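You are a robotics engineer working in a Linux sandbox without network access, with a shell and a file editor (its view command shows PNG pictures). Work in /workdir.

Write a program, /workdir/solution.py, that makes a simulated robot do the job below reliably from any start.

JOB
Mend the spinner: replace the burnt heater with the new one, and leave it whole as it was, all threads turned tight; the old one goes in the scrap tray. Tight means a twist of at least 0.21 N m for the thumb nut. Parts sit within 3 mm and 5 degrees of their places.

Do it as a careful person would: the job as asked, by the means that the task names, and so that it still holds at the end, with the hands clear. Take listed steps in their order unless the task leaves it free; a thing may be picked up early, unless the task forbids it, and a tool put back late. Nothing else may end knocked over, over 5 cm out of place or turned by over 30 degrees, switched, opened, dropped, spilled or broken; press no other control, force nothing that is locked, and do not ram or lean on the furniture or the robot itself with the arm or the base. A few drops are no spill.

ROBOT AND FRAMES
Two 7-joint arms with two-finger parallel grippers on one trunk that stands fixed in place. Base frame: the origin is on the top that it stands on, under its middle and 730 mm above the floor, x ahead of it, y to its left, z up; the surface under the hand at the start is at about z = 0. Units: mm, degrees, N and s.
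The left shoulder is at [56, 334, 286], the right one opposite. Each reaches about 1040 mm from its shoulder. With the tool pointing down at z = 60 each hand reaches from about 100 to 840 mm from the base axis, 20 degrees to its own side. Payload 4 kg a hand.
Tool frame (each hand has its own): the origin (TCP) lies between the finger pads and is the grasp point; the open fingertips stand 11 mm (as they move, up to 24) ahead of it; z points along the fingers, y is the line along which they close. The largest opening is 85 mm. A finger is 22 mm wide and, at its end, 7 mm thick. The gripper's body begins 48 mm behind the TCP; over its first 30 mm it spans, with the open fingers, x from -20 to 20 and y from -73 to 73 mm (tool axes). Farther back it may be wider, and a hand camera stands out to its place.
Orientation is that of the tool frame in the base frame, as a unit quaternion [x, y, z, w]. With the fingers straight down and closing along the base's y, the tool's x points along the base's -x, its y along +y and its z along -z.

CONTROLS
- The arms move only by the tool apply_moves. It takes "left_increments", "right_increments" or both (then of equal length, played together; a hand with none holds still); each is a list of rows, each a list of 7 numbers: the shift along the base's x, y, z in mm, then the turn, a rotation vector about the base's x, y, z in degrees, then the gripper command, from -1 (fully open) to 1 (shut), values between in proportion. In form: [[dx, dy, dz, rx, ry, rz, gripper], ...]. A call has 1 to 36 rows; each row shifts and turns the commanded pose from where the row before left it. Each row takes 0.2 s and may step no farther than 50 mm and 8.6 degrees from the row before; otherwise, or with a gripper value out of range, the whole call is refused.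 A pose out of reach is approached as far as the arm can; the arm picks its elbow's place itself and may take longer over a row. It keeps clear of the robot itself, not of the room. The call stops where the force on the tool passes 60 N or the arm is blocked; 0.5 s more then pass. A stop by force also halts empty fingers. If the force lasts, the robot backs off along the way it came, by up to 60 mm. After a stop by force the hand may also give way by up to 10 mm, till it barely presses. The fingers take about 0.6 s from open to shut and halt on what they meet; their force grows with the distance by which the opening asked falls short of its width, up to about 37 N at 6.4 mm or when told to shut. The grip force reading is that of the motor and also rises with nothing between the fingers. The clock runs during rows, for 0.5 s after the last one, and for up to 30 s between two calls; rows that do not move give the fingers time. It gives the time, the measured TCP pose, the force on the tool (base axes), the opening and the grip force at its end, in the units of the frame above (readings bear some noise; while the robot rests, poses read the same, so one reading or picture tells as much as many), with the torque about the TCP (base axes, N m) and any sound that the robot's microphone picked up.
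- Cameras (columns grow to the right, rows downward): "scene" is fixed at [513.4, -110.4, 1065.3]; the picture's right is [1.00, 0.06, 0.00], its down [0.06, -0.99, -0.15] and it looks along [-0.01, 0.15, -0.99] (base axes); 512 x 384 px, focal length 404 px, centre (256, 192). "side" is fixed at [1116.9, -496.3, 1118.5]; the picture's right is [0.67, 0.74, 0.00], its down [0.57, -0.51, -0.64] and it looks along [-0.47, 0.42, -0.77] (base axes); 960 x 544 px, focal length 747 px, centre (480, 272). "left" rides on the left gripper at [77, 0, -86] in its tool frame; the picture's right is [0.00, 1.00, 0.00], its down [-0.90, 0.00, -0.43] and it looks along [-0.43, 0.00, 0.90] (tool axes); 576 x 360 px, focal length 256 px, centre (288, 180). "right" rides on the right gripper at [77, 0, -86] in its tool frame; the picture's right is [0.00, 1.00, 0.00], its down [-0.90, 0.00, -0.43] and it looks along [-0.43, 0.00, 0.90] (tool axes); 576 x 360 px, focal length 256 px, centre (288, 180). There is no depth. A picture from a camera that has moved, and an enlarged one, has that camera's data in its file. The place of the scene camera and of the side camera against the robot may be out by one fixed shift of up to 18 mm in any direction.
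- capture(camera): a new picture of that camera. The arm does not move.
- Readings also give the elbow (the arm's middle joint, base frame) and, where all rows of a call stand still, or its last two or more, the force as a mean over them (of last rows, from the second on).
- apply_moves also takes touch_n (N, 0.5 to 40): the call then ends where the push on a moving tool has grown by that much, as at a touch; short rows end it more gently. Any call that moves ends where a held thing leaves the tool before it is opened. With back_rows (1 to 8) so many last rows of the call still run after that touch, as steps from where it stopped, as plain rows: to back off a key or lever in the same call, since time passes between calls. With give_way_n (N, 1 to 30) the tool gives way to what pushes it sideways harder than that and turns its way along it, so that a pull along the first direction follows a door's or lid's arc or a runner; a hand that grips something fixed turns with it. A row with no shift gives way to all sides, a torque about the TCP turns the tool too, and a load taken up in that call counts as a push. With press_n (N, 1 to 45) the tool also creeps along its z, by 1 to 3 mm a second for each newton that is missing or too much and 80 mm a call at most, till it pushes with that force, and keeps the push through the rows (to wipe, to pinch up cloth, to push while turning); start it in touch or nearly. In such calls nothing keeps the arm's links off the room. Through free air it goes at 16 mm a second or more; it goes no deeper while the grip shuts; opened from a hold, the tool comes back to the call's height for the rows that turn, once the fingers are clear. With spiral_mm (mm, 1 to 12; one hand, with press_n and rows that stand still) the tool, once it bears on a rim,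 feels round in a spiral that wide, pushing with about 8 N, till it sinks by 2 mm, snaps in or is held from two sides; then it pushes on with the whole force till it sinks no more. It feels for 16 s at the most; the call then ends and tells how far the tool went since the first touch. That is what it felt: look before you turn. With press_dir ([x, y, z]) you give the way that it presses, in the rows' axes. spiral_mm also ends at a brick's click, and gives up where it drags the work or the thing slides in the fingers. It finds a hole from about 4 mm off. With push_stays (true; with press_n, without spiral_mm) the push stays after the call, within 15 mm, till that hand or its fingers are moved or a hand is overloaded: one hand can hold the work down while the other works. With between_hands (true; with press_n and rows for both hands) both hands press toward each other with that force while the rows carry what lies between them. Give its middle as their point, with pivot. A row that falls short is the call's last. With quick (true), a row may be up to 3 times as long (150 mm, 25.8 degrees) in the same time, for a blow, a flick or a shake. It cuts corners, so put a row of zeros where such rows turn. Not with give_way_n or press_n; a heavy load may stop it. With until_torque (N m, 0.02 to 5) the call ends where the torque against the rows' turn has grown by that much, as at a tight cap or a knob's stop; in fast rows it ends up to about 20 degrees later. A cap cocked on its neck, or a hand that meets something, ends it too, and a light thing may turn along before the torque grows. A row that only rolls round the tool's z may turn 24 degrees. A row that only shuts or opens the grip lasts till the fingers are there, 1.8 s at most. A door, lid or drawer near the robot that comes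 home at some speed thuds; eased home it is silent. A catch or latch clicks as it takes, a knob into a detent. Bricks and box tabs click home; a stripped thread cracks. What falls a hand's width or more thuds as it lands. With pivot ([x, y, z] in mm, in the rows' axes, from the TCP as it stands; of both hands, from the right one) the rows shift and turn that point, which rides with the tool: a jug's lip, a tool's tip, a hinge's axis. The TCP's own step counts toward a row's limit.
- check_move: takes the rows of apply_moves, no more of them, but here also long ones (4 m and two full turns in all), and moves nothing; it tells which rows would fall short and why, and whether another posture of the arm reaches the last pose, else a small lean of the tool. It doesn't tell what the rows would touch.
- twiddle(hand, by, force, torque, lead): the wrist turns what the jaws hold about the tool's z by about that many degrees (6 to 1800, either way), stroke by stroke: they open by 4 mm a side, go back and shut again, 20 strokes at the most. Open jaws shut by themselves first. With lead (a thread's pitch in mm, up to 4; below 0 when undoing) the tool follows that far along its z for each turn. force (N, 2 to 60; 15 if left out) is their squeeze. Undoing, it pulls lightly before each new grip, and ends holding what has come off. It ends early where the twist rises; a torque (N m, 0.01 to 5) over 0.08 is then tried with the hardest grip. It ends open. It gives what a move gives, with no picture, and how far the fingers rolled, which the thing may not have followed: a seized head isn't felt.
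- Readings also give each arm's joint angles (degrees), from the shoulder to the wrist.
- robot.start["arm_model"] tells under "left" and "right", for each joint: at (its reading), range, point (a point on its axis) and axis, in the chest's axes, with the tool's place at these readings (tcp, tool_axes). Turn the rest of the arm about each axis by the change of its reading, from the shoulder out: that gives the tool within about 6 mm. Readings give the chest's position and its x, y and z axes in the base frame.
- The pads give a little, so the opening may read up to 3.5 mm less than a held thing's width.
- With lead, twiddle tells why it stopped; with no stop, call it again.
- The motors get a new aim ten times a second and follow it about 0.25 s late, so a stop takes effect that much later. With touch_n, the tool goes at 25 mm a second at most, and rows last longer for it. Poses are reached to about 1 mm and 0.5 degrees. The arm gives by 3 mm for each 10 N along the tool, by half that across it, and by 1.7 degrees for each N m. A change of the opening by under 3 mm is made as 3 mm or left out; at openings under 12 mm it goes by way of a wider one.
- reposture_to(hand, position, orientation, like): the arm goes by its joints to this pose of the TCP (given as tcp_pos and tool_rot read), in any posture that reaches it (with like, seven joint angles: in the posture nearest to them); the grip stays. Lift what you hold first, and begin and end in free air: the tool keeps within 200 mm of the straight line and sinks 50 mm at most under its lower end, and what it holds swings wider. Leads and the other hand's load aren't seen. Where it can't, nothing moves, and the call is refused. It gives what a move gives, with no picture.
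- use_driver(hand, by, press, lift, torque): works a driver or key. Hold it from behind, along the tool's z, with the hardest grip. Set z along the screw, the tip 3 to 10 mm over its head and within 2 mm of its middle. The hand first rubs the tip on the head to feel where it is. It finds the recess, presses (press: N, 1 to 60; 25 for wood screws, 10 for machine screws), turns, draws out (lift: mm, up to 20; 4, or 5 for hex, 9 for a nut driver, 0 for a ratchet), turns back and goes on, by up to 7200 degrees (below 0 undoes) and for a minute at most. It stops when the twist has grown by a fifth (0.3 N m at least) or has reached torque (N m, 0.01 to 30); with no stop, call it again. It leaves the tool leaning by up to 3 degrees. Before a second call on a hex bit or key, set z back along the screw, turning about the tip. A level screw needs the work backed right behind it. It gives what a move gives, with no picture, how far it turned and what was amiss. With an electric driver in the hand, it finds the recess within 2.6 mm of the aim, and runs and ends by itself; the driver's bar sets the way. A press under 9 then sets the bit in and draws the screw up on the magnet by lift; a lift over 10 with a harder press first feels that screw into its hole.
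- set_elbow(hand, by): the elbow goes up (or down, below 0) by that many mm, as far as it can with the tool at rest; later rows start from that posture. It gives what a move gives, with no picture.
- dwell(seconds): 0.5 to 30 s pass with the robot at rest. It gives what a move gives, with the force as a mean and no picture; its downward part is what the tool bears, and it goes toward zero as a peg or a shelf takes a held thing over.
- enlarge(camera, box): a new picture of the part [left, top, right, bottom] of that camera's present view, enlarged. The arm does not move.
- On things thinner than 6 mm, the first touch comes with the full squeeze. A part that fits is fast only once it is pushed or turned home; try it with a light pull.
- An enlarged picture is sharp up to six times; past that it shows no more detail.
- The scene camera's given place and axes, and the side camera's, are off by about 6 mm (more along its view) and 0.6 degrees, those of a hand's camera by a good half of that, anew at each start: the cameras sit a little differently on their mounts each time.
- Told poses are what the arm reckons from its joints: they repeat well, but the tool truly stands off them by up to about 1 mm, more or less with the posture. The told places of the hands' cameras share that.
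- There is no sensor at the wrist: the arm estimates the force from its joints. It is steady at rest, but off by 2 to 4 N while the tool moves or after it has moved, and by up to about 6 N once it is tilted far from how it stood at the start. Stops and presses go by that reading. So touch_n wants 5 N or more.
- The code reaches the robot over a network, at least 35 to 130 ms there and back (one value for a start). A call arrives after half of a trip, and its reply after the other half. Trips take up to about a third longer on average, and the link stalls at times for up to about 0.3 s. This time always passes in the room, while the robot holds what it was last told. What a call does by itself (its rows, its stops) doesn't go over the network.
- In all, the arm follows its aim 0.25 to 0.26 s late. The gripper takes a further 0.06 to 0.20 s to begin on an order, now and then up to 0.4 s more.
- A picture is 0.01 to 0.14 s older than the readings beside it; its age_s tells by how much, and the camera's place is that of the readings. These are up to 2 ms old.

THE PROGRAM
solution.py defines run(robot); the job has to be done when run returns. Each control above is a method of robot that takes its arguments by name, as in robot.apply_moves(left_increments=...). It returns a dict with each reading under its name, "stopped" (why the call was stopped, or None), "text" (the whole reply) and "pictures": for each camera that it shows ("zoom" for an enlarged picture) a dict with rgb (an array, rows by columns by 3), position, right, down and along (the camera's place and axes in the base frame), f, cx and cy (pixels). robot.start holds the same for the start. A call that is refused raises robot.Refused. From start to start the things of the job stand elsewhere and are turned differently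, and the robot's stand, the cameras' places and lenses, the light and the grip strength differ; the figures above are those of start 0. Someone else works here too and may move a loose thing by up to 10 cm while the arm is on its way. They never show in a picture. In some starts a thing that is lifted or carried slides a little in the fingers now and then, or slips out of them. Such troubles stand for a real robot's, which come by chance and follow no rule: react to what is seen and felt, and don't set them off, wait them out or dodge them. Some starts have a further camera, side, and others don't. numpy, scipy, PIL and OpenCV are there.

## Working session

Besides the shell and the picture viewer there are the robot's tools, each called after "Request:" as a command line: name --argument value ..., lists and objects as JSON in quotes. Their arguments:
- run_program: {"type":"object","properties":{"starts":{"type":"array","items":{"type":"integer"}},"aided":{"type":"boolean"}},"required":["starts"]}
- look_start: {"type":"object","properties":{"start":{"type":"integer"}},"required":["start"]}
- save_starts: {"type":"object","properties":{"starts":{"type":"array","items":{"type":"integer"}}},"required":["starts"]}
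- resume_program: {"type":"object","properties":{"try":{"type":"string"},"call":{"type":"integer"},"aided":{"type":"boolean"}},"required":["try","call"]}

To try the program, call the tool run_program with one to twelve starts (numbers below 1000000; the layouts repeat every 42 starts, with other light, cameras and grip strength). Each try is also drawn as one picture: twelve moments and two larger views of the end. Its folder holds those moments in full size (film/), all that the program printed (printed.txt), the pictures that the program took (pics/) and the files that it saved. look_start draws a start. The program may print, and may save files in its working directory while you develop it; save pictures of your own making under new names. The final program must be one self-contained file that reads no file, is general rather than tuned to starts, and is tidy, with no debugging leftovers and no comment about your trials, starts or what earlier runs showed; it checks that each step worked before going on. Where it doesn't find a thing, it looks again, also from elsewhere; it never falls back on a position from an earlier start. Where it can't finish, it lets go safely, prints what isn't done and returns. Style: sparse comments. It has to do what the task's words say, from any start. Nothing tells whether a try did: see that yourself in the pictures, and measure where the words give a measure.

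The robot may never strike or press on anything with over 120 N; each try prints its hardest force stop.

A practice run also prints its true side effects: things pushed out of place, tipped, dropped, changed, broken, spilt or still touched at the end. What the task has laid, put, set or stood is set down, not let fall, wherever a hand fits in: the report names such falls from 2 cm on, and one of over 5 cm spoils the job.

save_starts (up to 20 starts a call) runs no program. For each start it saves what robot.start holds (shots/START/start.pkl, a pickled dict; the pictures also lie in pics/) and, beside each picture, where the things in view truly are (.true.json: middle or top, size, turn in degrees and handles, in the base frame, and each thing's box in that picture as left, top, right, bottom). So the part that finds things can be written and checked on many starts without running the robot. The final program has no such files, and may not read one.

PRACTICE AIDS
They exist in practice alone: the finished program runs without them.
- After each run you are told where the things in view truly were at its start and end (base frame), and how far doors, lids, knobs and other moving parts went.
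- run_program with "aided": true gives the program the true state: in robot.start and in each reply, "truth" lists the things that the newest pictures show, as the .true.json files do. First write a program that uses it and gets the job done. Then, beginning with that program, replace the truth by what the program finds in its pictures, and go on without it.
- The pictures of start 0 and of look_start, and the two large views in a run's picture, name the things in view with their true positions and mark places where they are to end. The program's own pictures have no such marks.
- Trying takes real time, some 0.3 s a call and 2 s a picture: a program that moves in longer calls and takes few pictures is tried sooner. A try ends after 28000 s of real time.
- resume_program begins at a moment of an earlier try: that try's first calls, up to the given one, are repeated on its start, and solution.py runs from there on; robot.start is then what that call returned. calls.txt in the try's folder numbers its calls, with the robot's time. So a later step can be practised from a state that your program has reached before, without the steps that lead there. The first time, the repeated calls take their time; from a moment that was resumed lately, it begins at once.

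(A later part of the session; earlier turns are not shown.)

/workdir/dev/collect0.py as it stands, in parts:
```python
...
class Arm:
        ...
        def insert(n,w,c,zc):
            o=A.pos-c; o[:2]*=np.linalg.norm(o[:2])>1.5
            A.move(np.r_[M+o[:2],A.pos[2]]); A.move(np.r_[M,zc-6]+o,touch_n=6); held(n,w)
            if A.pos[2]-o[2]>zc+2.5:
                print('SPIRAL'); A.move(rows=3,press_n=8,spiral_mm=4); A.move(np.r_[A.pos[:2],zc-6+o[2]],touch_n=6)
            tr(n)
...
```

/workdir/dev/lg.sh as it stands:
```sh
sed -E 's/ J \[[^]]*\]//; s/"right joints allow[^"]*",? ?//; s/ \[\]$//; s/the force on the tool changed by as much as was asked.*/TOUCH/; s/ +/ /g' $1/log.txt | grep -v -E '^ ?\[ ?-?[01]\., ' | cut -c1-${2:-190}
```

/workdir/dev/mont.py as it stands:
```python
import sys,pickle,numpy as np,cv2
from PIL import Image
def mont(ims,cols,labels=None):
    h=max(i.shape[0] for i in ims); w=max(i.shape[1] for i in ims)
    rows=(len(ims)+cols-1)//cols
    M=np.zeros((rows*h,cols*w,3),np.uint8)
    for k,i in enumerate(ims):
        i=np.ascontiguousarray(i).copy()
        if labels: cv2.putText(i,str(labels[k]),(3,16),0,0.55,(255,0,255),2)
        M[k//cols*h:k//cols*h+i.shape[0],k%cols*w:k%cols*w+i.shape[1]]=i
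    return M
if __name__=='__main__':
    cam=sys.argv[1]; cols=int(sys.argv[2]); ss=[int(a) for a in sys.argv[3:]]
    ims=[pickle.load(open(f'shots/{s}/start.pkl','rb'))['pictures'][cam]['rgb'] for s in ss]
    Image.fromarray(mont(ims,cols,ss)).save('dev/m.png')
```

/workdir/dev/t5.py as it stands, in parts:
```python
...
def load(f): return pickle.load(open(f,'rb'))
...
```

View /workdir/dev/m.png

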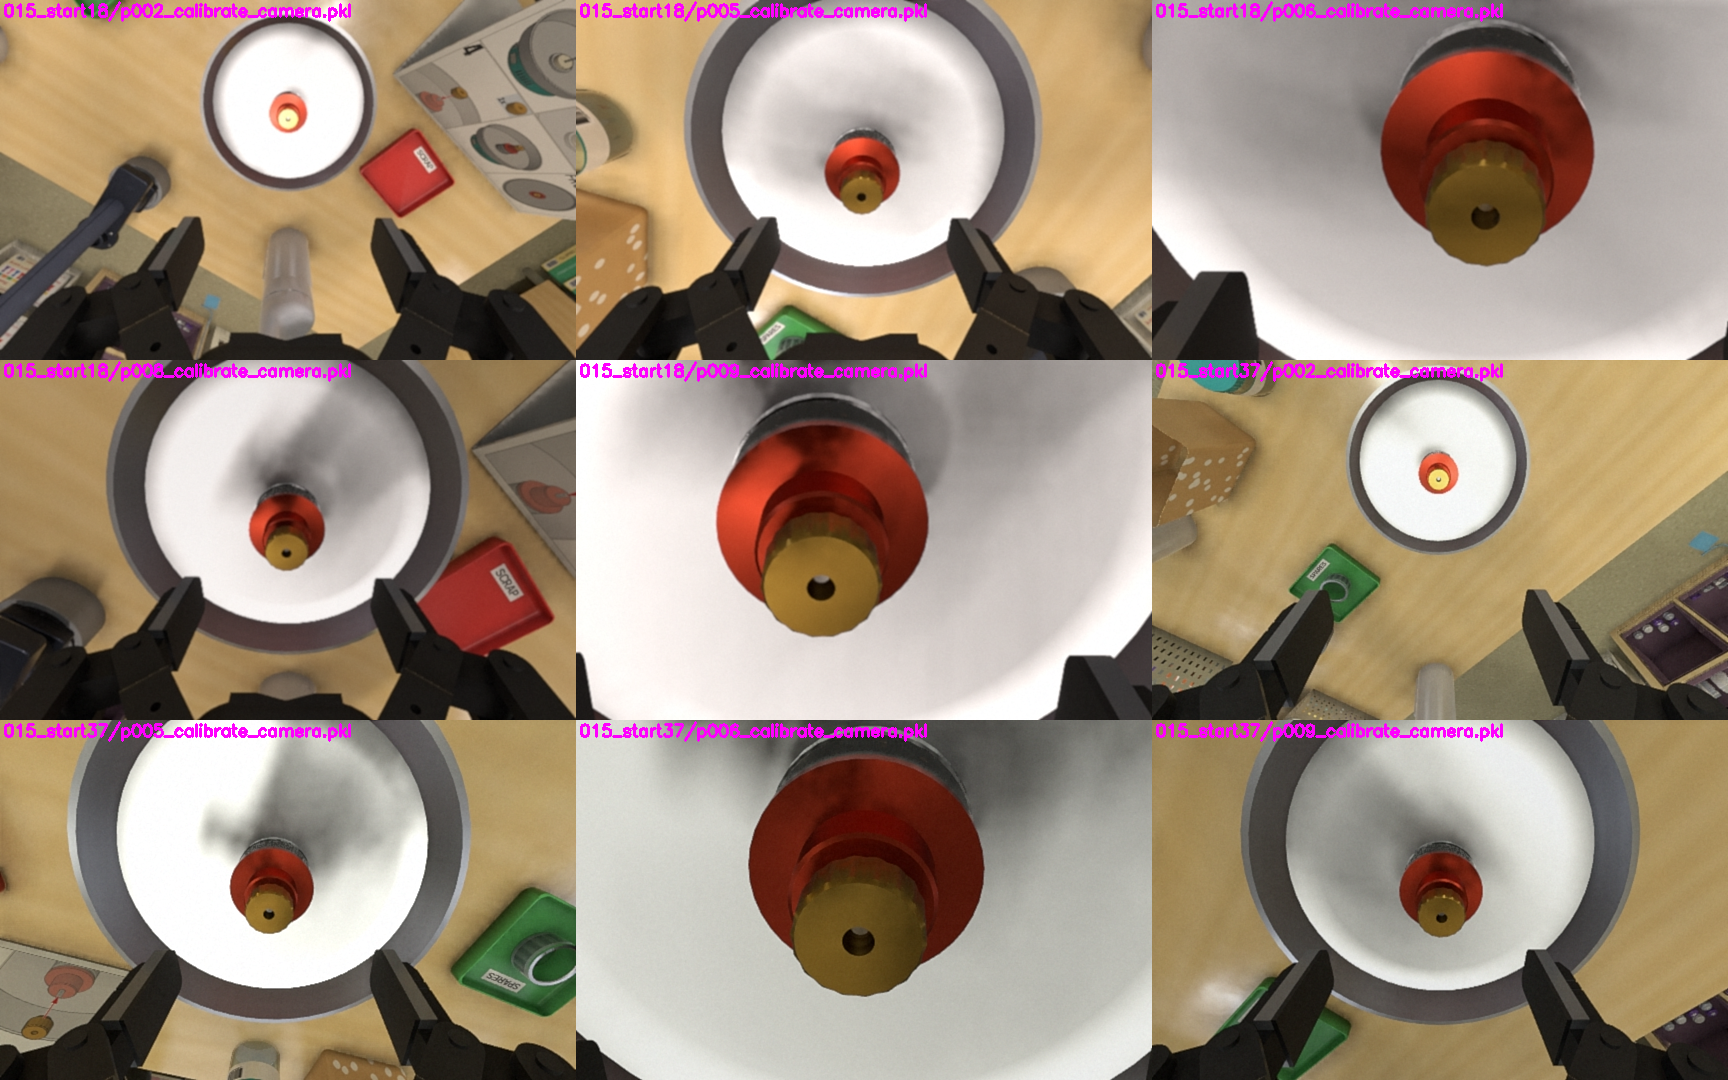

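```bash
cd /workdir; sh dev/lg.sh runs/015_start38 170| awk '/> fit_on/,/< fit_on/' | grep -v -E 'pic |match_rings' ; sh dev/lg.sh runs/015_start38 | awk '/> check_whole/,0'| head -20; sh dev/lg.sh runs/015_start38 | grep -E '< (measure|calib)'
```

```text
 > fit_on 84.0
 #141 t284 appl 3[ 0. 0. 85. 0. 0. 0.] g1.00 -> [90.0, 134.7, 159.3] F [0.8, 1.4, -0.9] Mz -0.3 w 54.7 47.5
 #142 t286 appl 8[ 107.5 -289.7 0.2 0. 0. -34.4] g1.00 -> [197.2, -156.1, 160.0] F [0.5, 1.6, -0.6] Mz -0.08 w 54.7 47.6
 > see_machine
 . fit_rings [ 197.9 -153.8 0. ] tilt 0.0 seen 0.59
 < see_machine (([ 197.9, -153.8, 0. ]), '', 'TRUE', ([ 197., -155., 58.]))
 > see_in_hand
 . fit_rings [ 196.4 -156.3 159.6] tilt 1.1 seen 0.65
 . fit_rings [ 196.9 -155.7 160.6] tilt 0.1 seen 0.50
 < see_in_hand (True, ([-0.1, 0. , -0.8]), '-2.0', 'TRUE', (([-0.4, 0.1, -0.1]), (0, 'age', 0)))
 #147 t290 appl 2[ 0.5 1.6 -14.8 0. 0. 0. ] g1.00 -> [197.9, -153.6, 144.7] F [0.1, 1.5, -0.2] Mz -0.07 w 54.7 47.4
 #148 t292 appl 10[ 0. 0. -47.9 0. 0. 0. ] g1.00 {'touch_n': 6} -> [197.5, -153.3, 97.1] F [0.6, 1.2, 1.8] Mz -0.09 w 54.7 48.0
 > lower [ 197.9 -153.8 84. ]
 #149 t294 appl 4[ 0.1 -0.1 -18. 0. 0. 0. ] g1.00 {'touch_n': 6} -> [197.3, -153.4, 83.8] F [0.9, 1.6, 1.2] Mz -0.1 w 54.4 46.5 ["stopped in row 4 (right hand): TOUCH
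 < lower 0.5929744682526632
 > release
 #150 t295 appl 1[ 0. 0. 0. -0.1 -0.1 0. ] g-0.68 -> [197.6, -153.8, 83.8] F [1.1, 1.2, 0.4] Mz -0.11 w 71.0 0.1
 #151 t296 appl 4[ 0. 0. 45. 0. 0. 0.] g-0.68 -> [197.5, -154.1, 129.1] F [0.5, 0.6, -1.2] Mz 0.07 w 71.0 0.1
 < release None
 < fit_on True
 > fit_on 105.0
 #167 t314 appl 1[ 0. 0. 31.1 0. 0. 0. ] g1.00 -> [224.9, -219.4, 159.7] F [0.0, 0.3, -2.2] Mz 0.05 w 33.9 47.9
 #168 t315 appl 3[-26.9 65.5 0.1 0. 0. 18. ] g1.00 -> [197.4, -154.0, 159.8] F [0.9, 0.8, -2.8] Mz -0.08 w 33.9 47.4
 > see_machine
 . fit_rings [ 198.4 -154. 0. ] tilt 0.0 seen 0.58
 < see_machine (([ 198.4, -154. , 0. ]), '', 'TRUE', ([ 197., -155., 58.]))
 > see_in_hand
 . fit_rings [ 196.2 -156.3 151. ] tilt 0.4 seen 0.80
 . fit_rings [ 196.2 -156.4 151. ] tilt 0.2 seen 0.80
 < see_in_hand (True, ([-1.3, 0.1, 9.1]), '-8.0', 'TRUE', (([-1. , -0.1, 9. ]), (0, 'age', 0)))
 #173 t318 appl 1[ 2.1 2. -5.1 0. 0. 0. ] g1.00 -> [200.6, -151.3, 154.6] F [0.9, 0.7, 0.8] Mz -0.22 w 33.9 47.9
 > lower [ 198.4 -154. 105. ]
 #174 t320 appl 9[ -0.2 -0.2 -45. 0. 0. 0. ] g1.00 {'touch_n': 6} -> [199.9, -152.6, 138.0] F [0.9, 2.7, 2.0] Mz -0.01 w 33.9 47.4 ["stopped in row 5 (right hand): TOUCH
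 < lower 24.157790564555484
 #175 t321 appl 5[ 0. 0. 22. 0.1 0.1 0. ] g1.00 {'touch_n': 14} -> [200.2, -152.4, 160.3] F [-1.0, 1.1, -2.8] Mz -0.02 w 33.9 47.5
 #176 t322 appl 1[-1.6 -1.4 -0.1 -0.1 0. -0.1] g1.00 -> [198.5, -153.7, 159.8] F [0.7, 2.5, -1.7] Mz -0.01 w 33.9 48.0
 > see_machine
 . fit_rings [ 198.1 -154. 0. ] tilt 0.0 seen 0.61
 < see_machine (([ 198.1, -154. , 0. ]), '', 'TRUE', ([ 197., -155., 58.]))
 > see_in_hand
 . fit_rings [ 196.8 -155.7 151.3] tilt 0.2 seen 0.79
 . fit_rings [ 196.8 -155.7 151.3] tilt 0.3 seen 0.79
 < see_in_hand (True, ([-1.3, 0.1, 8.9]), '-8.0', 'TRUE', (([-1.6, 0.4, 9.2]), (0, 'age', 0)))
 #181 t325 appl 1[ 1.2 1.9 -5.3 0. 0. 0. ] g1.00 -> [199.5, -151.6, 154.4] F [0.4, 1.0, 0.8] Mz -0.23 w 33.9 48.0
 > lower [ 198.1 -154. 105. ]
 #182 t327 appl 9[ 0.1 -0.1 -44.9 0. 0. 0. ] g1.00 {'touch_n': 6} -> [199.8, -151.5, 137.3] F [1.0, 1.2, 1.0] Mz -0.18 w 33.6 48.2 ["stopped in row 5 (right hand): TOUCH
 < lower 23.64778334061802
 #183 t335 appl 1[0. 0. 0. 0.1 0.1 0. ] g1.00 {'press_n': 8, 'spiral_mm': 4, 'press_dir': [0, 0, -1]} -> [198.9, -153.3, 113.1] F [0.6, 1.0, 0.8] Mz -0.1 w 33.6 47.6 ['th
 #184 t336 appl 1[ 0. 0. -3.4 0. 0. 0. ] g1.00 {'touch_n': 6} -> [198.8, -153.4, 113.0] F [0.0, 0.6, -0.2] Mz -0.15 w 33.6 47.3 ["stopped in row 1 (right hand): TOUCH
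 > release
 #185 t337 appl 1[0. 0. 0. 0. 0. 0.] g-0.18 -> [198.8, -153.4, 112.9] F [0.2, 0.7, -0.6] Mz -0.15 w 50.9 0.1
 #186 t338 appl 3[ 0. 0. 45. 0. 0. 0.] g-0.18 -> [199.0, -153.2, 157.9] F [1.0, 0.5, -1.6] Mz -0.25 w 50.6 0.0
 < release None
 < fit_on True
 > fit_on 128.0
 #202 t355 appl 1[ 0. 0. 39.8 0. 0. 0. ] g1.00 -> [185.7, -79.2, 159.8] F [-0.4, 1.2, 0.0] Mz 0.01 w 27.5 47.5
 #203 t357 appl 5[ 12.7 -74.5 0.1 0. 0. -41.5] g1.00 -> [197.7, -154.6, 160.0] F [2.3, 3.3, -1.5] Mz -0.14 w 27.5 48.2
 > see_machine
 . fit_rings [ 198. -153.7 0. ] tilt 0.0 seen 0.62
 < see_machine (([ 198. , -153.7, 0. ]), '', 'TRUE', ([ 197., -155., 58.]))
 > see_in_hand
 . fit_rings [ 197.7 -154.2 150.8] tilt 0.8 seen 0.99
 . fit_rings [ 197.4 -154.6 150.1] tilt 0.4 seen 0.99
 < see_in_hand (True, ([-0.5, 0. , 10. ]), '0.0', 'TRUE', (([0.3, 0. , 8.5]), (0, 'age', 0)))
 #208 t360 appl 2[ 0.3 0.9 -13.1 0. 0. 0. ] g1.00 -> [198.3, -153.4, 146.8] F [1.1, 0.3, 0.5] Mz -0.04 w 27.5 48.2
 > lower [ 198. -153.7 128. ]
 #209 t361 appl 3[ 0. 0. -12.9 0. 0. 0. ] g1.00 {'touch_n': 6} -> [198.9, -153.6, 140.6] F [1.3, 1.4, 0.2] Mz 0.04 w 27.5 48.0 ["stopped in row 3 (right hand): TOUCH
 < lower 2.6490427579483082
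 #210 t363 appl 4[ 0. 0. 19.4 0.1 0.1 0. ] g1.00 {'touch_n': 14} -> [198.2, -153.3, 160.5] F [1.5, 1.2, -1.2] Mz -0.07 w 27.5 47.4
 #211 t364 appl 1[-0.7 -0.2 -0.1 0.2 -0.1 -0.2] g1.00 -> [197.7, -153.4, 160.3] F [0.4, 1.6, -1.3] Mz -0.15 w 27.5 47.6
 > see_machine
 . fit_rings [ 198. -154. 0.] tilt 0.0 seen 0.65
 < see_machine (([ 198., -154., 0.]), '', 'TRUE', ([ 197., -155., 58.]))
 > see_in_hand
 . fit_rings [ 197.7 -153.6 151. ] tilt 2.0 seen 0.99
 . fit_rings [ 198.2 -152.8 152.2] tilt 0.1 seen 0.99
 < see_in_hand (True, ([1.3, 0.1, 7.8]), '0.0', 'TRUE', (([ 0.3, -0.7, 8.8]), (3, 'age', 0)))
 #216 t367 appl 2[ -0.8 -1.4 -15.3 0. 0. 0. ] g1.00 -> [197.3, -154.5, 145.3] F [0.1, 1.1, 0.7] Mz -0.31 w 27.5 47.4
 > lower [ 198. -154. 128.]
 #217 t368 appl 3[ 0. -0.1 -13.1 0. 0. 0. ] g1.00 {'touch_n': 6} -> [197.3, -154.5, 136.6] F [1.3, 0.1, 0.7] Mz -0.04 w 27.2 47.9 ["stopped in row 3 (right hand): TOUCH
 < lower 0.7938458368024044
 > release
 #218 t369 appl 1[ 0. 0. 0. -0.1 -0.1 0. ] g-0.02 -> [197.3, -154.5, 136.5] F [1.4, 0.0, 0.4] Mz -0.03 w 43.2 0.0
 #219 t370 appl 3[ 0. 0. 45. 0. 0. 0.] g-0.02 -> [197.1, -155.3, 181.6] F [0.0, 0.7, -2.0] Mz -0.11 w 43.2 0.2
 < release None
 < fit_on True
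 > check_whole
 > locate thumb nut
 #270 t528 appl 1[0. 0. 0. 0. 0. 0.] g-1.00 -> [198.1, -154.4, 170.9] F [0.9, 1.5, -2.4] Mz -0.07 w 85.1 0.1
 > measure thumb nut [ 198. -154. 122.]
 #271 t532 appl 15[ 0.1 0. 3.1 -0.1 0. -118. ] g-1.00 -> [198.8, -154.7, 173.6] F [-0.2, 2.4, -0.7] Mz -0.15 w 85.1 0.1
 pic 38 {'camera': 'right', 'box': [197, 129, 384, 246]}
 . match_rings [ 198. -154.6 122. ] 0.70
 . fit_rings [ 199.5 -152.8 126.9] tilt 4.2 seen 0.78
 . fit_rings [ 200.1 -152. 128. ] tilt 0.0 seen 0.65
 < measure ((([ 200.1, -152. , 128. ]), 'tilt 0.0'), 'TRUE', (([ 198. , -154. , 121.5]), 0, 'age', 0))
 < locate Rotation.from_matrix(([[1., 0., 0.],
 !!EXC check_whole Trouble('the thumb nut is not down on the lid')
 > withdraw
 #274 t534 appl 1[0. 0. 0. 0. 0. 0.] g-1.00 -> [198.5, -154.3, 174.1] F [-0.3, 1.6, -0.1] Mz -0.29 w 85.1 0.0
 #275 t535 appl 4[ 0. 0. 126.1 0. 0. 0. ] g-1.00 -> [197.9, -154.3, 300.5] F [-0.2, 0.7, -0.4] Mz -0.22 w 85.1 0.1
 < withdraw None
 < calibrate_camera (([ 197.5, -155. , 0. ]), ([-2.1, 2. , -4.4, -0.3, 0.2, -1.3]), 'TRUE', ([ 197., -155., 58.]))
 < measure ((([ 199.6, -152.2, 128. ]), 'tilt 0.0'), 'TRUE', (([ 197. , -155. , 122.5]), 0, 'age', 0))
 < measure ((([ 197.5, -155.1, 105. ]), 'tilt 0.0'), 'TRUE', (([ 197., -155., 105.]), 0, 'age', 0))
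 < measure ((([ 197.9, -154.1, 84. ]), 'tilt 0.0'), 'TRUE', (([ 198., -155., 84.]), 0, 'age', 0))
 < measure ((([ 89.9, 134.1, 30. ]), 'tilt 0.0'), 'TRUE', (([ 90., 134., 30.]), 0, 'age', 0))
 < measure ((([ 197.9, -154.4, 84. ]), 'tilt 0.0'), 'TRUE', (([ 198., -155., 84.]), 0, 'age', 0))
 < measure ((([ 223.3, -220.4, 75. ]), 'tilt 0.0'), 'TRUE', (([ 223., -221., 75.]), 0, 'age', 0))
 < measure ((([ 197.6, -154.8, 105. ]), 'tilt 0.0'), 'TRUE', (([ 198., -155., 105.]), 0, 'age', 0))
 < measure ((([185.2, -79.6, 66. ]), 'tilt 0.0'), 'TRUE', (([185. , -80. , 66.5]), 0, 'age', 0))
 < measure ((([ 197.5, -154.1, 128. ]), 'tilt 0.0'), 'TRUE', (([ 197. , -155. , 128.5]), 0, 'age', 0))
 < measure ((([ 200.1, -152. , 128. ]), 'tilt 0.0'), 'TRUE', (([ 198. , -154. , 121.5]), 0, 'age', 0))
```

```bash
cd /workdir; sh dev/lg.sh runs/015_start31 260| awk '/< unscrew/,/> park lid/' | head -70; grep -n "slid\|left the\|slip" -i runs/015_start*/calls.txt | head
```

```text
 < unscrew None
 > park thumb nut
 > set_down [443.8 62.7 49. ] -92.24215097611136
 #73 t196 appl 1[ 0. 0. 10.4 0. 0. 0. ] g1.00 -> [441.2, -12.8, 160.7] F [-0.5, 1.0, -0.8] Mz -0.12 w 17.6 2.7
 !!EXC set_down Slipped('the thumb nut slipped out of the fingers')
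 !!EXC park Slipped('the thumb nut slipped out of the fingers')
 > park thumb nut
 > pick thumb nut
 > locate thumb nut
 #75 t200 appl 1[0. 0. 0. 0. 0. 0.] g-1.00 -> [441.2, -13.0, 160.3] F [-0.6, 0.9, -0.7] Mz -0.13 w 84.8 0.1
 > measure thumb nut [441. -13.3 122. ]
 #76 t204 appl 18[ 0. 0. 13.8 0. 0. -150. ] g-1.00 -> [440.9, -13.1, 174.1] F [-2.5, 0.2, 0.3] Mz -0.11 w 84.8 0.2
 pic 14 {'camera': 'right', 'box': [189, 134, 383, 255]}
 . match_rings [438. -15.1 122. ] 0.79
 . fit_rings [441.1 -12.7 129. ] tilt 1.3 seen 0.97
 . fit_rings [440.7 -13. 128. ] tilt 0.0 seen 0.95
 < measure ((([440.7, -13. , 128. ]), 'tilt 0.0'), 'TRUE', (([442. , -13. , 128.5]), 0, 'age', 0))
 < locate Rotation.from_matrix(([[1., 0., 0.],
 #79 t206 appl 1[0. 0. 0. 0. 0. 0.] g-0.07 -> [440.8, -13.2, 173.7] F [-2.5, 0.2, 0.2] Mz -0.11 w 45.9 0.1
 #80 t207 appl 1[-0.3 0.2 3. 0. 0. 0.1] g-0.07 -> [440.5, -13.2, 176.9] F [-2.4, -0.4, 0.3] Mz -0.17 w 45.9 0.1
 #81 t209 appl 8[ 0. 0. -40. 0. 0. 0.] g-0.07 {'touch_n': 8} -> [440.5, -12.9, 136.3] F [-2.4, 0.6, -0.9] Mz 0.01 w 45.9 0.1
 > hold thumb nut
 #82 t212 appl 1[0. 0. 0. 0. 0. 0.] g1.00 -> [440.6, -13.3, 136.6] F [-3.4, 1.3, -1.0] Mz 0.16 w 26.9 44.2
 < hold (True, (([ 0.2, -0. , 8.6]), (0.0)))
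 #83 t215 appl 10[ 0.1 0. 45.2 0. 0. 0. ] g1.00 {'touch_n': 14} -> [440.9, -13.2, 181.5] F [-0.9, 0.6, -1.5] Mz -0.13 w 26.9 43.6
 < pick None
 > set_down [443.8 62.7 49. ] -92.24215097611136
 #84 t217 appl 6[ 3. 75.6 -21.9 0. 0. 47.9] g1.00 -> [443.6, 63.2, 159.9] F [-3.2, -1.1, -0.9] Mz -0.09 w 26.9 44.1
 #85 t218 appl 2[ 0.1 -0.2 -60.4 0. 0. 0. ] g1.00 -> [444.0, 62.8, 100.3] F [-2.2, 0.5, -0.3] Mz -0.07 w 26.9 43.6
 > see_in_hand
 pic 15 {'camera': 'right', 'box': [174, 169, 396, 308]}
 . match_rings [443.5 62.4 91.3] 0.76
 . fit_rings [443.3 62.4 91.1] tilt 0.2 seen 0.99
 . fit_rings [443.3 62.5 91.2] tilt 0.4 seen 0.99
 < see_in_hand (True, ([ 0.3, -0.1, 8.7]), '0.0', 'TRUE', (([0.7, 0.2, 8.3]), (0, 'age', 0)))
 #88 t220 appl 3[ 0.1 -0.1 -13.1 0. 0. 0. ] g1.00 {'touch_n': 6} -> [443.6, 62.0, 86.4] F [-2.1, 1.8, -0.6] Mz -0.03 w 26.9 43.7
 > lower [443.8 62.7 66. ]
 #89 t222 appl 4[ 0. 0.1 -15.9 0. 0. 0. ] g1.00 {'touch_n': 6} -> [444.0, 61.9, 74.5] F [-1.6, 0.9, -0.2] Mz 0.23 w 26.9 44.1 ["stopped in row 4 (right hand): TOUCH
 < lower -0.19243517093086382
 > release
 #90 t223 appl 1[0. 0. 0. 0. 0.2 0. ] g-0.02 -> [444.0, 61.9, 74.5] F [-1.5, 1.3, -0.4] Mz 0.23 w 44.0 0.0
 #91 t224 appl 3[ 0. 0. 45. 0. 0. 0.] g-0.02 -> [443.3, 62.3, 119.5] F [-2.1, 0.3, 0.0] Mz 0.08 w 44.0 0.0
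 < release None
 < set_down True
 < park True
 > park lid
```

```bash
cd /workdir; for s in 11 13 20 22 27 31 38 4 5 8; do echo "== $s"; sh dev/lg.sh runs/015_start$s | grep -E '< (hold|see_in_hand|lower)' | sed -E "s/[][(),']//g; s/ +/ /g; s/see_in_hand/see/; s/age 0//; s/(lower -?[0-9]+\.[0-9])[0-9]*/\1/" | tr '\n' ';' | sed 's/; *< hold/\n hold/g; s/< //g; s/True //g'; echo; done
```

```text
== 11
 hold -0. 0. 8.8 0.0; see -0.5 -0.1 9.4 0.0 TRUE -0.6 0.3 9.4 0 ; lower -0.3
 hold 0.5 0. 9.2 0.0; see 0.8 -0. 8.9 0.0 TRUE 1. -0.4 9.3 0 ; lower 0.3
 hold 0.2 -0. 0.1 0.0; see 0.6 0.1 0.4 2.6 TRUE 0.5 0.5 0.1 0 ; lower -0.0
 hold 0.1 -0. 0. 0.0; see 0.2 -0. -0.2 0.0 TRUE 0.7 0.2 -0.5 0 ; lower 0.1
 hold -0.1 -0. 9.3 0.0; see -0.4 -0.1 11. 0.0 TRUE -0.5 0. 10.9 1 ; lower 0.1
 hold 0.3 -0. 8.4 0.0; see -0.2 -0.1 9.2 0.0 TRUE 0.1 0.1 8.2 0 ; lower 3.4; see 0. -0.1 8.9 0.0 TRUE 0.4 0.3 8.4 0 ; lower -0.3;
== 13
 hold -0.1 0. 9.6 0.0; see -0.3 0. 9.4 0.0 TRUE 0.2 -0.1 9.4 0 ; lower -0.1
 hold -0.4 -0. 9.2 0.0; see -0.1 0. 8.7 0.0 TRUE -0.3 0.4 9.2 0 ; lower 0.3
 hold 2.7 -0. 0.4 12.0; see 3. 0. 0.3 12.0 TRUE 3.4 -0.1 0.1 0 ; lower 0.1
 hold 0. -0. 0.7 0.0; see -0.5 0. 0.5 0.0 TRUE 0. -0.2 0.7 0 ; lower 0.2
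 hold 0.4 0. 9. 0.0; see 0.6 0. 8.5 0.0 TRUE 0.3 0.1 9. 0 ; lower 0.1
 hold -0.1 0. 9.1 0.0; see -1. -0. 9.5 0.0 TRUE -0.1 0. 9.3 0 ; lower -0.6;
== 20
 hold -0.1 0. 9.4 0.0; see -0.5 -0.1 9.2 0.0 TRUE 0.2 -0.4 9.3 0 ; lower -0.2
 hold 0.1 0. 9. 0.0; see 0.4 -0.1 8.8 0.0 TRUE 0.1 0.1 9. 0 ; lower 0.0
 hold 4.8 -0. 0.5 20.0; see 5.2 -0.1 0.3 20.0 TRUE 5.4 0. 0.7 0 ; lower 0.2
 hold 0.2 -0. -0.1 0.0; see 1.5 -0.1 -1.1 0.0 TRUE -0. 0.4 0. 0 ; lower 0.8
 hold -0.1 0. 9.1 0.0; see 0.5 -0.1 8.6 0.0 TRUE -0. 0. 9. 0 ; lower 0.4
 hold -0.2 -0. 8.9 0.0; see -0.1 -0.1 9.1 0.0 TRUE 0.1 0.6 8.3 0 ; lower -0.5;
== 22
 hold 0.4 0. 9.1 0.0; see -0.5 -0.1 9.4 0.0 TRUE -0.5 -0.3 8.9 0 ; lower -0.5
 hold -0.1 -0. 8.6 0.0; see 0.2 -0.1 8.3 0.0 TRUE -0.5 -0.9 8.6 0 ; lower 0.2
 hold -0.3 0. 0.2 0.0; see -0.4 -0. 0.1 0.0 TRUE -0.3 -0.3 -0. 0 ; lower 0.1
 hold 0.5 0. 1. 0.0; see 1.2 -0.1 0.7 0.0 TRUE 0.1 -0.1 1.2 0 ; lower 0.1
 hold 0.1 -0. 9.1 0.0; see 0.4 -0.1 8.7 0.0 TRUE 0.5 0.4 8.7 0 ; lower 24.6; see 0.3 -0.1 8.6 0.0 TRUE -0. -0. 8.7 0 ; lower 0.3
 hold -0.1 -0. 8.9 0.0; see -2.8 -0.1 14.1 0.0 TRUE -3. 0.4 14.4 0 ; lower -0.2;
== 27
 hold 0.2 -0. 9.4 0.0; see -1. -0.3 9.3 0.0 TRUE -0.9 -0.2 8.6 0 ; lower -0.5
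 hold -0. 0. 9. 0.0; see 0.3 -0.3 8.7 0.0 TRUE 0.4 -0.2 9.5 0 ; lower 0.3
 hold 0.1 -0. 0.1 0.0; see 0.3 -0.3 0.1 0.0 TRUE 0.2 1. 0.3 0 ; lower 0.1
 hold 0.4 0. -0.1 0.0; see 0.4 -0.3 -0.3 0.0 TRUE 0.1 0.4 -0.5 0 ; lower -0.0
 hold -0.1 0. 8.9 0.0; see -0. -0.3 8.8 0.0 TRUE -0.1 0.3 8.4 0 ; lower 24.0; see 0.1 -0.3 8.6 0.0 TRUE -0.3 0.4 9. 1 ; lower 24.4
 hold -0.4 0. 9.2 0.0; see -0.4 -0.3 9.7 0.0 TRUE 0.5 0.6 8.5 0 ; lower 3.8; see -0.3 -0.3 9.5 0.0 TRUE 0.2 -0.2 9.2 0 ; lower -0.4;
== 31
 hold -0.2 0. 8.4 0.0
 hold 0.2 -0. 8.6 0.0; see 0.3 -0.1 8.7 0.0 TRUE 0.7 0.2 8.3 0 ; lower -0.1
 hold 0.2 0. 8.5 0.0; see 0.5 -0.1 8.3 0.0 TRUE 0.4 -0.7 8.5 0 ; lower 0.1
 hold 8.1 0. 2. 32.0; see 8. -0.1 2.5 32.0 TRUE 8.2 0.5 2.2 0 ; lower -0.0
 hold -0.3 -0. 0.4 0.0; see -0.4 -0.1 0.5 0.0 TRUE 0.4 -0. 0.1 0 ; lower -0.0
 hold 0.1 -0. 8.8 0.0; see 0.1 -0.1 8.6 0.0 TRUE 0.3 -0.1 9. 0 ; lower 0.3
 hold -0.1 0. 9.6 0.0; see -0.5 -0.1 10.4 0.0 TRUE 1.1 0. 9.4 0 ; lower 2.5; see -0.3 -0.1 10.2 0.0 TRUE 0.4 -0. 9.7 0 ; lower -0.4;
== 38
 hold 0.3 -0. 9.3 0.0; see -0.5 0.1 9.7 0.0 TRUE 0.6 0.7 8.9 0 ; lower -0.5
 hold 0. -0. 9.3 0.0; see 0.1 0.1 8.9 0.0 TRUE -0.2 -0.6 9. 0 ; lower 1.3
 hold -0.7 0. 0.2 -2.0; see -0.4 0.1 -0.2 -2.0 TRUE -1.3 1.3 0.3 0 ; lower 0.9
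 hold -0.5 -0. 0.2 -2.0; see -0.1 0. -0.8 -2.0 TRUE -0.4 0.1 -0.1 0 ; lower 0.5
 hold -0.9 0. 8.9 -8.0; see -1.3 0.1 9.1 -8.0 TRUE -1. -0.1 9. 0 ; lower 24.1; see -1.3 0.1 8.9 -8.0 TRUE -1.6 0.4 9.2 0 ; lower 23.6
 hold -0. -0. 9.2 0.0; see -0.5 0. 10. 0.0 TRUE 0.3 0. 8.5 0 ; lower 2.6; see 1.3 0.1 7.8 0.0 TRUE 0.3 -0.7 8.8 3 ; lower 0.7;
== 4
 hold -0.7 -0. 8.5 0.0; see -0.3 -0.1 9.3 0.0 TRUE -0.5 -0.6 8.7 0 ; lower -0.3
 hold -0.3 -0. 8.9 0.0; see 0.1 -0.2 8.2 0.0 TRUE -0.5 0.4 8.1 0 ; lower 0.3
 hold -0.1 -0. 0.3 0.0; see -0.1 -0.2 0.3 0.0 TRUE -0.6 -0.8 -0.3 0 ; lower -0.1
 hold 0.4 -0. -0.2 0.0; see 0.6 -0.1 -0.4 0.0 TRUE -0.2 -0.1 -0.6 0 ; lower 0.0
 hold 0.3 -0. 9.1 0.0; see 0.5 -0.1 8.8 0.0 TRUE -0.6 -0.1 9. 0 ; lower 0.0
 hold -0. -0. 9.5 0.0; see -0.7 -0.1 10.1 0.0 TRUE -0.4 -0.5 9.1 0 ; lower -0.3;
== 5
 hold -0.4 -0. 9.2 0.0; see -0.1 -0.1 9.4 0.0 TRUE -0.3 -0.3 8.7 0 ; lower -0.6
 hold 0.3 -0. 8.6 0.0; see 0.3 -0.1 8.5 0.0 TRUE -0.1 -0.2 8.8 0 ; lower 0.1
 hold 0.6 0. -0. 0.0; see 0.1 -0.1 -0. 0.0 TRUE -0.1 0.2 0.1 0 ; lower 0.0
 hold -0.1 -0. 0.3 0.0; see -0.3 -0.1 -0. 0.0 TRUE -0.3 0.7 0.4 0 ; lower 0.3
 hold 0.2 0. 8.6 -2.0; see 0.3 -0.2 8.6 -2.0 TRUE 0.3 0.1 8.5 0 ; lower -0.1
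 hold -0.1 0. 8.8 0.0; see -0.3 -0.1 9.4 0.0 TRUE 0.1 -0.2 9.2 0 ; lower -0.5;
== 8
 hold -0.2 0. 9. 0.0; see 0.1 0. 9.2 0.0 TRUE -0.3 -0.3 8.6 0 ; lower -0.0
 hold -0.2 -0. 9.4 0.0; see 0.1 -0. 8.2 0.0 TRUE -0.5 0.6 8.5 0 ; lower 0.2
 hold 7. 0. 1.4 28.0; see 7.5 -0.1 1.1 28.0 TRUE 6.7 0.3 1.5 0 ; lower 0.9
 hold 0.2 -0. 0.4 0.0; see 0.2 -0.1 0.3 0.0 TRUE -0.2 -0.6 0.5 0 ; lower 0.2
 hold -0.1 0. 9.1 0.0; see 0.2 -0. 8.9 0.0 TRUE -0. -0.4 8.8 0 ; lower 0.1
 hold 0.2 -0. 9.4 0.0; see -0.3 -0.1 9.8 0.0 TRUE 0.3 -0.4 9.2 0 ; lower -0.5;
```

```bash
cd /workdir; sh dev/lg.sh runs/015_start11 150| awk '/> survey/,/< survey/' | grep -E 'calib|fit_r' | head -50;  sh dev/lg.sh runs/015_start31 170| awk '/> scrap_old/,/< scrap_old/' | grep -E '^ (#|<)'
```

```text
 > calibrate_camera
 . fit_rings [ 266.9 -192. -3.3] tilt 0.0 seen 0.48
 . fit_rings [ 269.2 -198.1 -2.5] tilt 0.0 seen 0.52
 . fit_rings [ 269.4 -192.3 0.2] tilt 0.0 seen 0.49
 . fit_rings [ 273.4 -187.7 0.9] tilt 0.0 seen 0.26
 . fit_rings [ 274.6 -191.7 5.2] tilt 0.0 seen 0.89
 . fit_rings [ 272.4 -195.9 -1.1] tilt 0.0 seen 0.37
 . fit_rings [ 270.2 -194.6 5.2] tilt 0.0 seen 0.89
 . fit_rings [ 267.2 -192.9 1.6] tilt 0.0 seen 0.29
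 . fit_rings [ 270.2 -189.9 5.2] tilt 0.0 seen 0.90
 . fit_rings [ 272.1 -193. 0. ] tilt 0.0 seen 0.33
 . fit_rings [ 273.2 -191.6 0. ] tilt 0.0 seen 0.51
 . fit_rings [ 273.1 -197. 0. ] tilt 0.0 seen 0.26
 . fit_rings [ 273.8 -194.4 0. ] tilt 0.0 seen 0.32
 . fit_rings [ 272.6 -193. 0. ] tilt 0.0 seen 0.64
 . fit_rings [ 271.4 -193.5 0. ] tilt 0.0 seen 0.31
 . fit_rings [ 272.6 -192.9 0. ] tilt 0.0 seen 0.69
 . fit_rings [ 272.6 -191.6 0. ] tilt 0.0 seen 0.29
 . fit_rings [ 272.4 -193. 0. ] tilt 0.0 seen 0.66
 . calibrate worst inf
 . fit_rings [ 267.1 -193.5 -3.7] tilt 0.0 seen 0.51
 . fit_rings [ 270.6 -194.1 5.1] tilt 0.0 seen 0.77
 . fit_rings [ 269.3 -189. -0.7] tilt 0.0 seen 0.43
 . fit_rings [ 271.3 -187.6 1.1] tilt 0.0 seen 0.24
 . fit_rings [ 274.2 -190.8 5.4] tilt 0.0 seen 0.88
 . fit_rings [ 273.6 -195.3 -1.3] tilt 0.0 seen 0.35
 . fit_rings [ 271.1 -195.1 5.1] tilt 0.0 seen 0.91
 . fit_rings [ 266.6 -191.3 1.9] tilt 0.0 seen 0.28
 . fit_rings [ 269.2 -190.6 5.1] tilt 0.0 seen 0.88
 . fit_rings [ 272.6 -193.1 0. ] tilt 0.0 seen 0.99
 . fit_rings [ 272.3 -193.3 0. ] tilt 0.0 seen 0.77
 . fit_rings [ 272.3 -193.2 0. ] tilt 0.0 seen 0.92
 . fit_rings [ 272.2 -193.4 0. ] tilt 0.0 seen 0.74
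 . fit_rings [ 272.3 -193.2 0. ] tilt 0.0 seen 0.90
 . fit_rings [ 272.3 -193.2 0. ] tilt 0.0 seen 0.76
 . fit_rings [ 272.4 -193.1 0. ] tilt 0.0 seen 0.91
 . fit_rings [ 272.4 -192.9 0. ] tilt 0.0 seen 0.76
 . fit_rings [ 272.2 -193. 0. ] tilt 0.0 seen 0.88
 . calibrate worst 0.32
 < calibrate_camera (([ 272.3, -193.2, 0. ]), ([ 3.7, -2.4, 4.5, 0.1, 0.3, 0. ]), 'TRUE', ([ 273., -193., 58.]))
 #111 t250 appl 1[0. 0. 0. 0. 0. 0.] g-1.00 -> [462.6, -79.2, 128.3] F [-3.0, -0.8, -1.2] Mz -0.07 w 85.1 0.0
 #112 t250 appl 1[ 0. 0. 31.6 0. 0. 0. ] g-1.00 -> [461.6, -78.8, 160.5] F [-1.9, -0.3, -0.5] Mz -0.05 w 85.1 0.0
 #113 t254 appl 14[-21.4 65.6 -0.1 0. 0. 111.9] g-1.00 -> [440.9, -13.7, 160.1] F [-1.5, -0.7, 0.0] Mz 0.05 w 85.1 0.1
 #114 t255 appl 1[ 0. 0.1 -24. 0. 0. 0. ] g-1.00 -> [440.9, -13.3, 136.0] F [-1.9, 0.7, 0.1] Mz 0.08 w 85.1 0.0
 < measure ((([440.2, -11.8, 84. ]), 'tilt 0.0'), 'TRUE', (([441., -12., 84.]), 0, 'age', 0))
 < locate Rotation.from_matrix(([[1., 0., 0.],
 #117 t257 appl 1[0. 0. 0. 0. 0. 0.] g-0.73 -> [440.8, -13.6, 135.8] F [-1.9, 0.5, -0.1] Mz 0.1 w 73.9 0.0
 #118 t258 appl 1[ 0. 0. 24. 0. 0. 0.] g-0.73 -> [440.6, -13.8, 160.6] F [-1.9, 0.8, -0.1] Mz 0.13 w 73.9 0.1
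 #119 t259 appl 4[ -6.2 -3.2 -0.2 20.5 -24.5 0.2] g-0.73 -> [433.9, -16.5, 160.3] F [-3.0, 1.2, 0.8] Mz -0.2 w 73.9 0.1
 #120 t260 appl 1[ 0.1 0. -38.2 0. 0. 0. ] g-0.73 -> [434.9, -16.1, 122.1] F [-2.2, 0.0, 0.2] Mz -0.07 w 73.9 0.0
 #121 t262 appl 9[ -0.1 -0.2 -40. 0. 0. 0. ] g-0.73 {'touch_n': 8} -> [434.0, -16.8, 81.0] F [-2.6, 1.0, 1.5] Mz -0.14 w 73.9 0.1
 #122 t264 appl 1[0. 0. 0. 0. 0. 0.] g1.00 -> [434.1, -16.9, 81.4] F [-1.9, 1.4, 1.0] Mz -0.1 w 54.3 43.6
 < hold (True, (([8.1, 0. , 2. ]), (32.0)))
 #123 t266 appl 10[ 0.2 0.1 45.2 0. 0. 0. ] g1.00 {'touch_n': 14} -> [434.3, -16.5, 127.1] F [-1.9, -0.8, -0.4] Mz -0.14 w 54.3 44.0
 < pick None
 #124 t267 appl 1[ 0. 0. 33.1 0. 0. 0. ] g1.00 -> [434.7, -16.9, 159.8] F [-1.2, 0.6, -1.7] Mz -0.16 w 54.3 43.1
 #125 t270 appl 9[352.4 16.6 30. 0. 0. -15.5] g1.00 -> [786.6, -0.4, 189.8] F [-2.7, 1.5, 0.7] Mz -0.16 w 54.3 43.7
 #128 t272 appl 1[-7.7 16.6 30.1 0. 0. 1.3] g1.00 -> [778.8, 16.1, 219.1] F [0.0, 0.1, -0.5] Mz 0.1 w 54.3 43.2
 < search_tray [819.1 37.5 4. ]
 #133 t274 appl 1[-9.5 -2.8 30.2 0. 0. 0.1] g1.00 -> [769.6, 14.2, 250.2] F [-2.0, 1.9, 1.2] Mz -0.26 w 54.3 43.6
 #136 t276 appl 2[ 9.5 2.5 -60.1 0. 0. -0.1] g1.00 -> [779.9, 16.2, 190.1] F [-2.5, 0.0, 0.1] Mz 0.09 w 54.3 44.0
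 < see_scrap (([828.6, 40.3, 4. ]), 'TRUE', ([829., 40., 11.]))
 #139 t278 appl 2[ 42.1 20.6 -30. 0. 0. 0. ] g1.00 -> [820.4, 37.5, 159.8] F [-1.8, 0.7, -0.6] Mz -0.07 w 54.3 43.5
 #140 t279 appl 3[ 0.3 -0.2 -107.5 0. 0. 0. ] g1.00 -> [821.4, 36.8, 52.3] F [-2.7, 2.1, -0.7] Mz -0.2 w 54.3 43.3
 < see_in_hand (True, ([ 8. , -0.1, 2.5]), '32.0', 'TRUE', (([8.2, 0.5, 2.2]), (0, 'age', 0)))
 #143 t282 appl 3[ -0.1 -0.2 -12.6 0. 0. 0. ] g1.00 {'touch_n': 6} -> [820.9, 36.4, 39.7] F [-2.2, 1.2, 0.9] Mz -0.29 w 54.3 43.2
 #144 t283 appl 4[ 0.1 0.1 -15.9 0. 0. 0. ] g1.00 {'touch_n': 6} -> [822.5, 37.2, 27.8] F [-2.5, 1.4, 2.0] Mz -0.21 w 54.3 42.9
 < lower -0.011827612963294598
 #145 t284 appl 1[ 0. 0. 0. -0.1 0. 0. ] g-0.68 -> [821.5, 36.5, 23.7] F [-2.1, 1.3, -0.5] Mz -0.22 w 71.1 0.1
 #146 t285 appl 3[ 0. 0. 45. -0.1 0. 0. ] g-0.68 -> [821.4, 36.3, 69.4] F [-2.9, 0.9, -0.2] Mz -0.13 w 71.1 0.1
 < release None
 < set_down True
 #147 t286 appl 3[ 0. 0. 91.1 0. 0. 0. ] g-0.68 -> [820.9, 36.7, 160.3] F [-3.5, 2.1, -1.1] Mz -0.21 w 71.1 0.1
 #148 t287 appl 2[-42.3 -20.1 29.9 -4.4 9.1 0.2] g-0.68 -> [779.2, 16.3, 190.5] F [-1.4, 1.3, -0.9] Mz -0.14 w 71.1 0.0
 < see_scrap (([827. , 41.8, 4. ]), 'TRUE', ([828., 42., 11.]))
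 < scrap_old True
```

```bash
cd /workdir; grep -E '^ *#14[3-6] ' runs/015_start31/log.txt | cut -c1-520; sed -n 143,148p runs/015_start31/calls.txt | cut -c1-600; for d in runs/015_start*; do python3 - $d <<'E'
import sys,re,numpy as np
L=[l for l in open(sys.argv[1]+'/log.txt')]
out=[]
for i,l in enumerate(L):
    if l.strip()=='> release':
        a=[x for x in L[:i] if re.match(r'\s*#',x)][-1]; b=L[i+1]
        g=lambda s:np.array(eval(re.search(r'-> (\[[^]]*\])',s).group(1)))
        out.append(np.round(g(b)-g(a),1).tolist())
print(sys.argv[1][-7:],out)
E
done
```

```text
   #143 t282 appl 3[ -0.1  -0.2 -12.6   0.    0.    0. ] g1.00 {'touch_n': 6} -> [820.9, 36.4, 39.7] F [-2.2, 1.2, 0.9] Mz -0.29 w 54.3 43.2 J [24 70 -6 45  8 34 -4] ["right joints allow a turn about the tool's z of: [200.0, -200.0]"]
    #144 t283 appl 4[  0.1   0.1 -15.9   0.    0.    0. ] g1.00 {'touch_n': 6} -> [822.5, 37.2, 27.8] F [-2.5, 1.4, 2.0] Mz -0.21 w 54.3 42.9 J [24 71 -6 44  8 33 -4] ["right joints allow a turn about the tool's z of: [200.0, -200.0]"]
    #145 t284 appl 1[ 0.   0.   0.  -0.1  0.   0. ] g-0.68  -> [821.5, 36.5, 23.7] F [-2.1, 1.3, -0.5] Mz -0.22 w 71.1 0.1 J [24 71 -6 45  8 32 -4] ["right joints allow a turn about the tool's z of: [200.0, -200.0]"]
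    #146 t285 appl 3[ 0.   0.  45.  -0.1  0.   0. ] g-0.68  -> [821.4, 36.3, 69.4] F [-2.9, 0.9, -0.2] Mz -0.13 w 71.1 0.1 J [24 68 -6 44  8 36 -4] ["right joints allow a turn about the tool's z of: [200.0, -200.0]"]
143 281.5 s apply_moves
144 282.9 s apply_moves
145 284.1 s apply_moves
146 285.3 s apply_moves
147 286.4 s apply_moves
148 287.4 s apply_moves
start11 [[0.0, 0.0, 0.0], [0.0, -0.1, 0.0], [0.4, 0.7, 0.5], [0.1, -0.1, -0.1], [-0.1, 0.0, -0.1], [0.0, 0.0, -0.1]]
start13 [[0.2, -0.1, -0.1], [0.0, 0.0, -0.1], [-0.1, 0.0, -0.1], [-0.1, 0.0, 0.0], [0.0, 0.0, 0.0], [0.0, 0.0, -0.1]]
start18 []
start20 [[0.0, 0.0, -0.1], [0.0, 0.1, -0.2], [-0.6, -0.4, -4.6], [0.0, 0.0, 0.0], [0.0, 0.1, -0.1], [0.1, -0.1, -0.1]]
start22 [[0.0, 0.0, 0.0], [0.0, 0.0, -0.1], [-1.0, 0.3, -0.1], [-0.7, -1.2, -0.2], [0.6, 1.0, -0.1], [0.1, 0.0, 0.0]]
start27 [[0.0, 0.0, 0.0], [0.0, 0.0, -0.1], [-0.1, 0.0, 0.0], [0.0, 0.0, -0.1], [0.0, 0.0, 0.0], [0.0, 0.1, -0.1]]
start31 [[0.0, 0.0, 0.0], [0.0, 0.0, -0.1], [-1.0, -0.7, -4.1], [-0.1, -0.1, -0.1], [0.0, 0.0, -0.1], [0.0, 0.0, -0.1]]
start37 []
start38 [[0.0, -0.1, -0.1], [0.1, 0.1, 0.1], [-0.4, 0.2, 0.0], [0.3, -0.4, 0.0], [0.0, 0.0, -0.1], [0.0, 0.0, -0.1]]
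_start4 [[0.0, 0.1, -0.1], [0.0, 0.0, -0.1], [0.1, 0.1, 0.1], [0.0, 0.0, 0.0], [0.0, 0.0, -0.1], [-0.1, 0.0, -0.1]]
_start5 [[0.0, 0.0, 0.0], [0.0, 0.0, 0.0], [-0.1, 0.0, -0.1], [0.0, 0.0, -0.1], [0.0, 0.0, -0.1], [0.7, 0.9, 0.1]]
_start8 [[0.0, 0.0, -0.1], [0.0, 0.0, -0.1], [-0.2, -0.1, 1.0], [-0.1, 0.0, -0.1], [0.0, 0.0, 0.0], [0.9, 0.5, 0.0]]
```

```bash
cd /workdir; cat > dev/ov.py <<'E'
import sys,pickle
sys.path.insert(0,'dev')
from main import *
from mont import mont
fs=sys.argv[2:]; ims=[]
for f in fs:
    d=pickle.load(open(f,'rb')); im=np.array(d['pic']['rgb']); h,w=im.shape[:2]
    c=im[int(h*.2):int(h*.85),int(w*.3):int(w*.7)]
    ims.append(cv2.resize(c,(420,427),interpolation=cv2.INTER_CUBIC))
cv2.imwrite("dev/m.png",mont(ims,int(sys.argv[1]),[f.split('runs/')[-1][:22] for f in fs])[...,::-1])
E
ls runs/015_start38/p01[0-9]* runs/015_start38/p03[3-9]*; python3 dev/ov.py 4 runs/015_start38/p01[2-3]*.pkl runs/015_start38/p03[78]*.pkl runs/015_start22/p03[2-5]*.pkl
```

```text
runs/015_start38/p010_calibrate_camera.pkl
runs/015_start38/p011_survey.pkl
runs/015_start38/p012_survey.pkl
runs/015_start38/p013_measure.pkl
runs/015_start38/p014_see_in_hand.pkl
runs/015_start38/p015_measure.pkl
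runs/015_start38/p016_see_in_hand.pkl
runs/015_start38/p017_measure.pkl
runs/015_start38/p018_see_scrap.pkl
runs/015_start38/p019_see_in_hand.pkl
runs/015_start38/p033_see_machine.pkl
runs/015_start38/p034_see_in_hand.pkl
runs/015_start38/p035_see_machine.pkl
runs/015_start38/p036_see_in_hand.pkl
runs/015_start38/p037_measure.pkl
runs/015_start38/p038_measure.pkl
```

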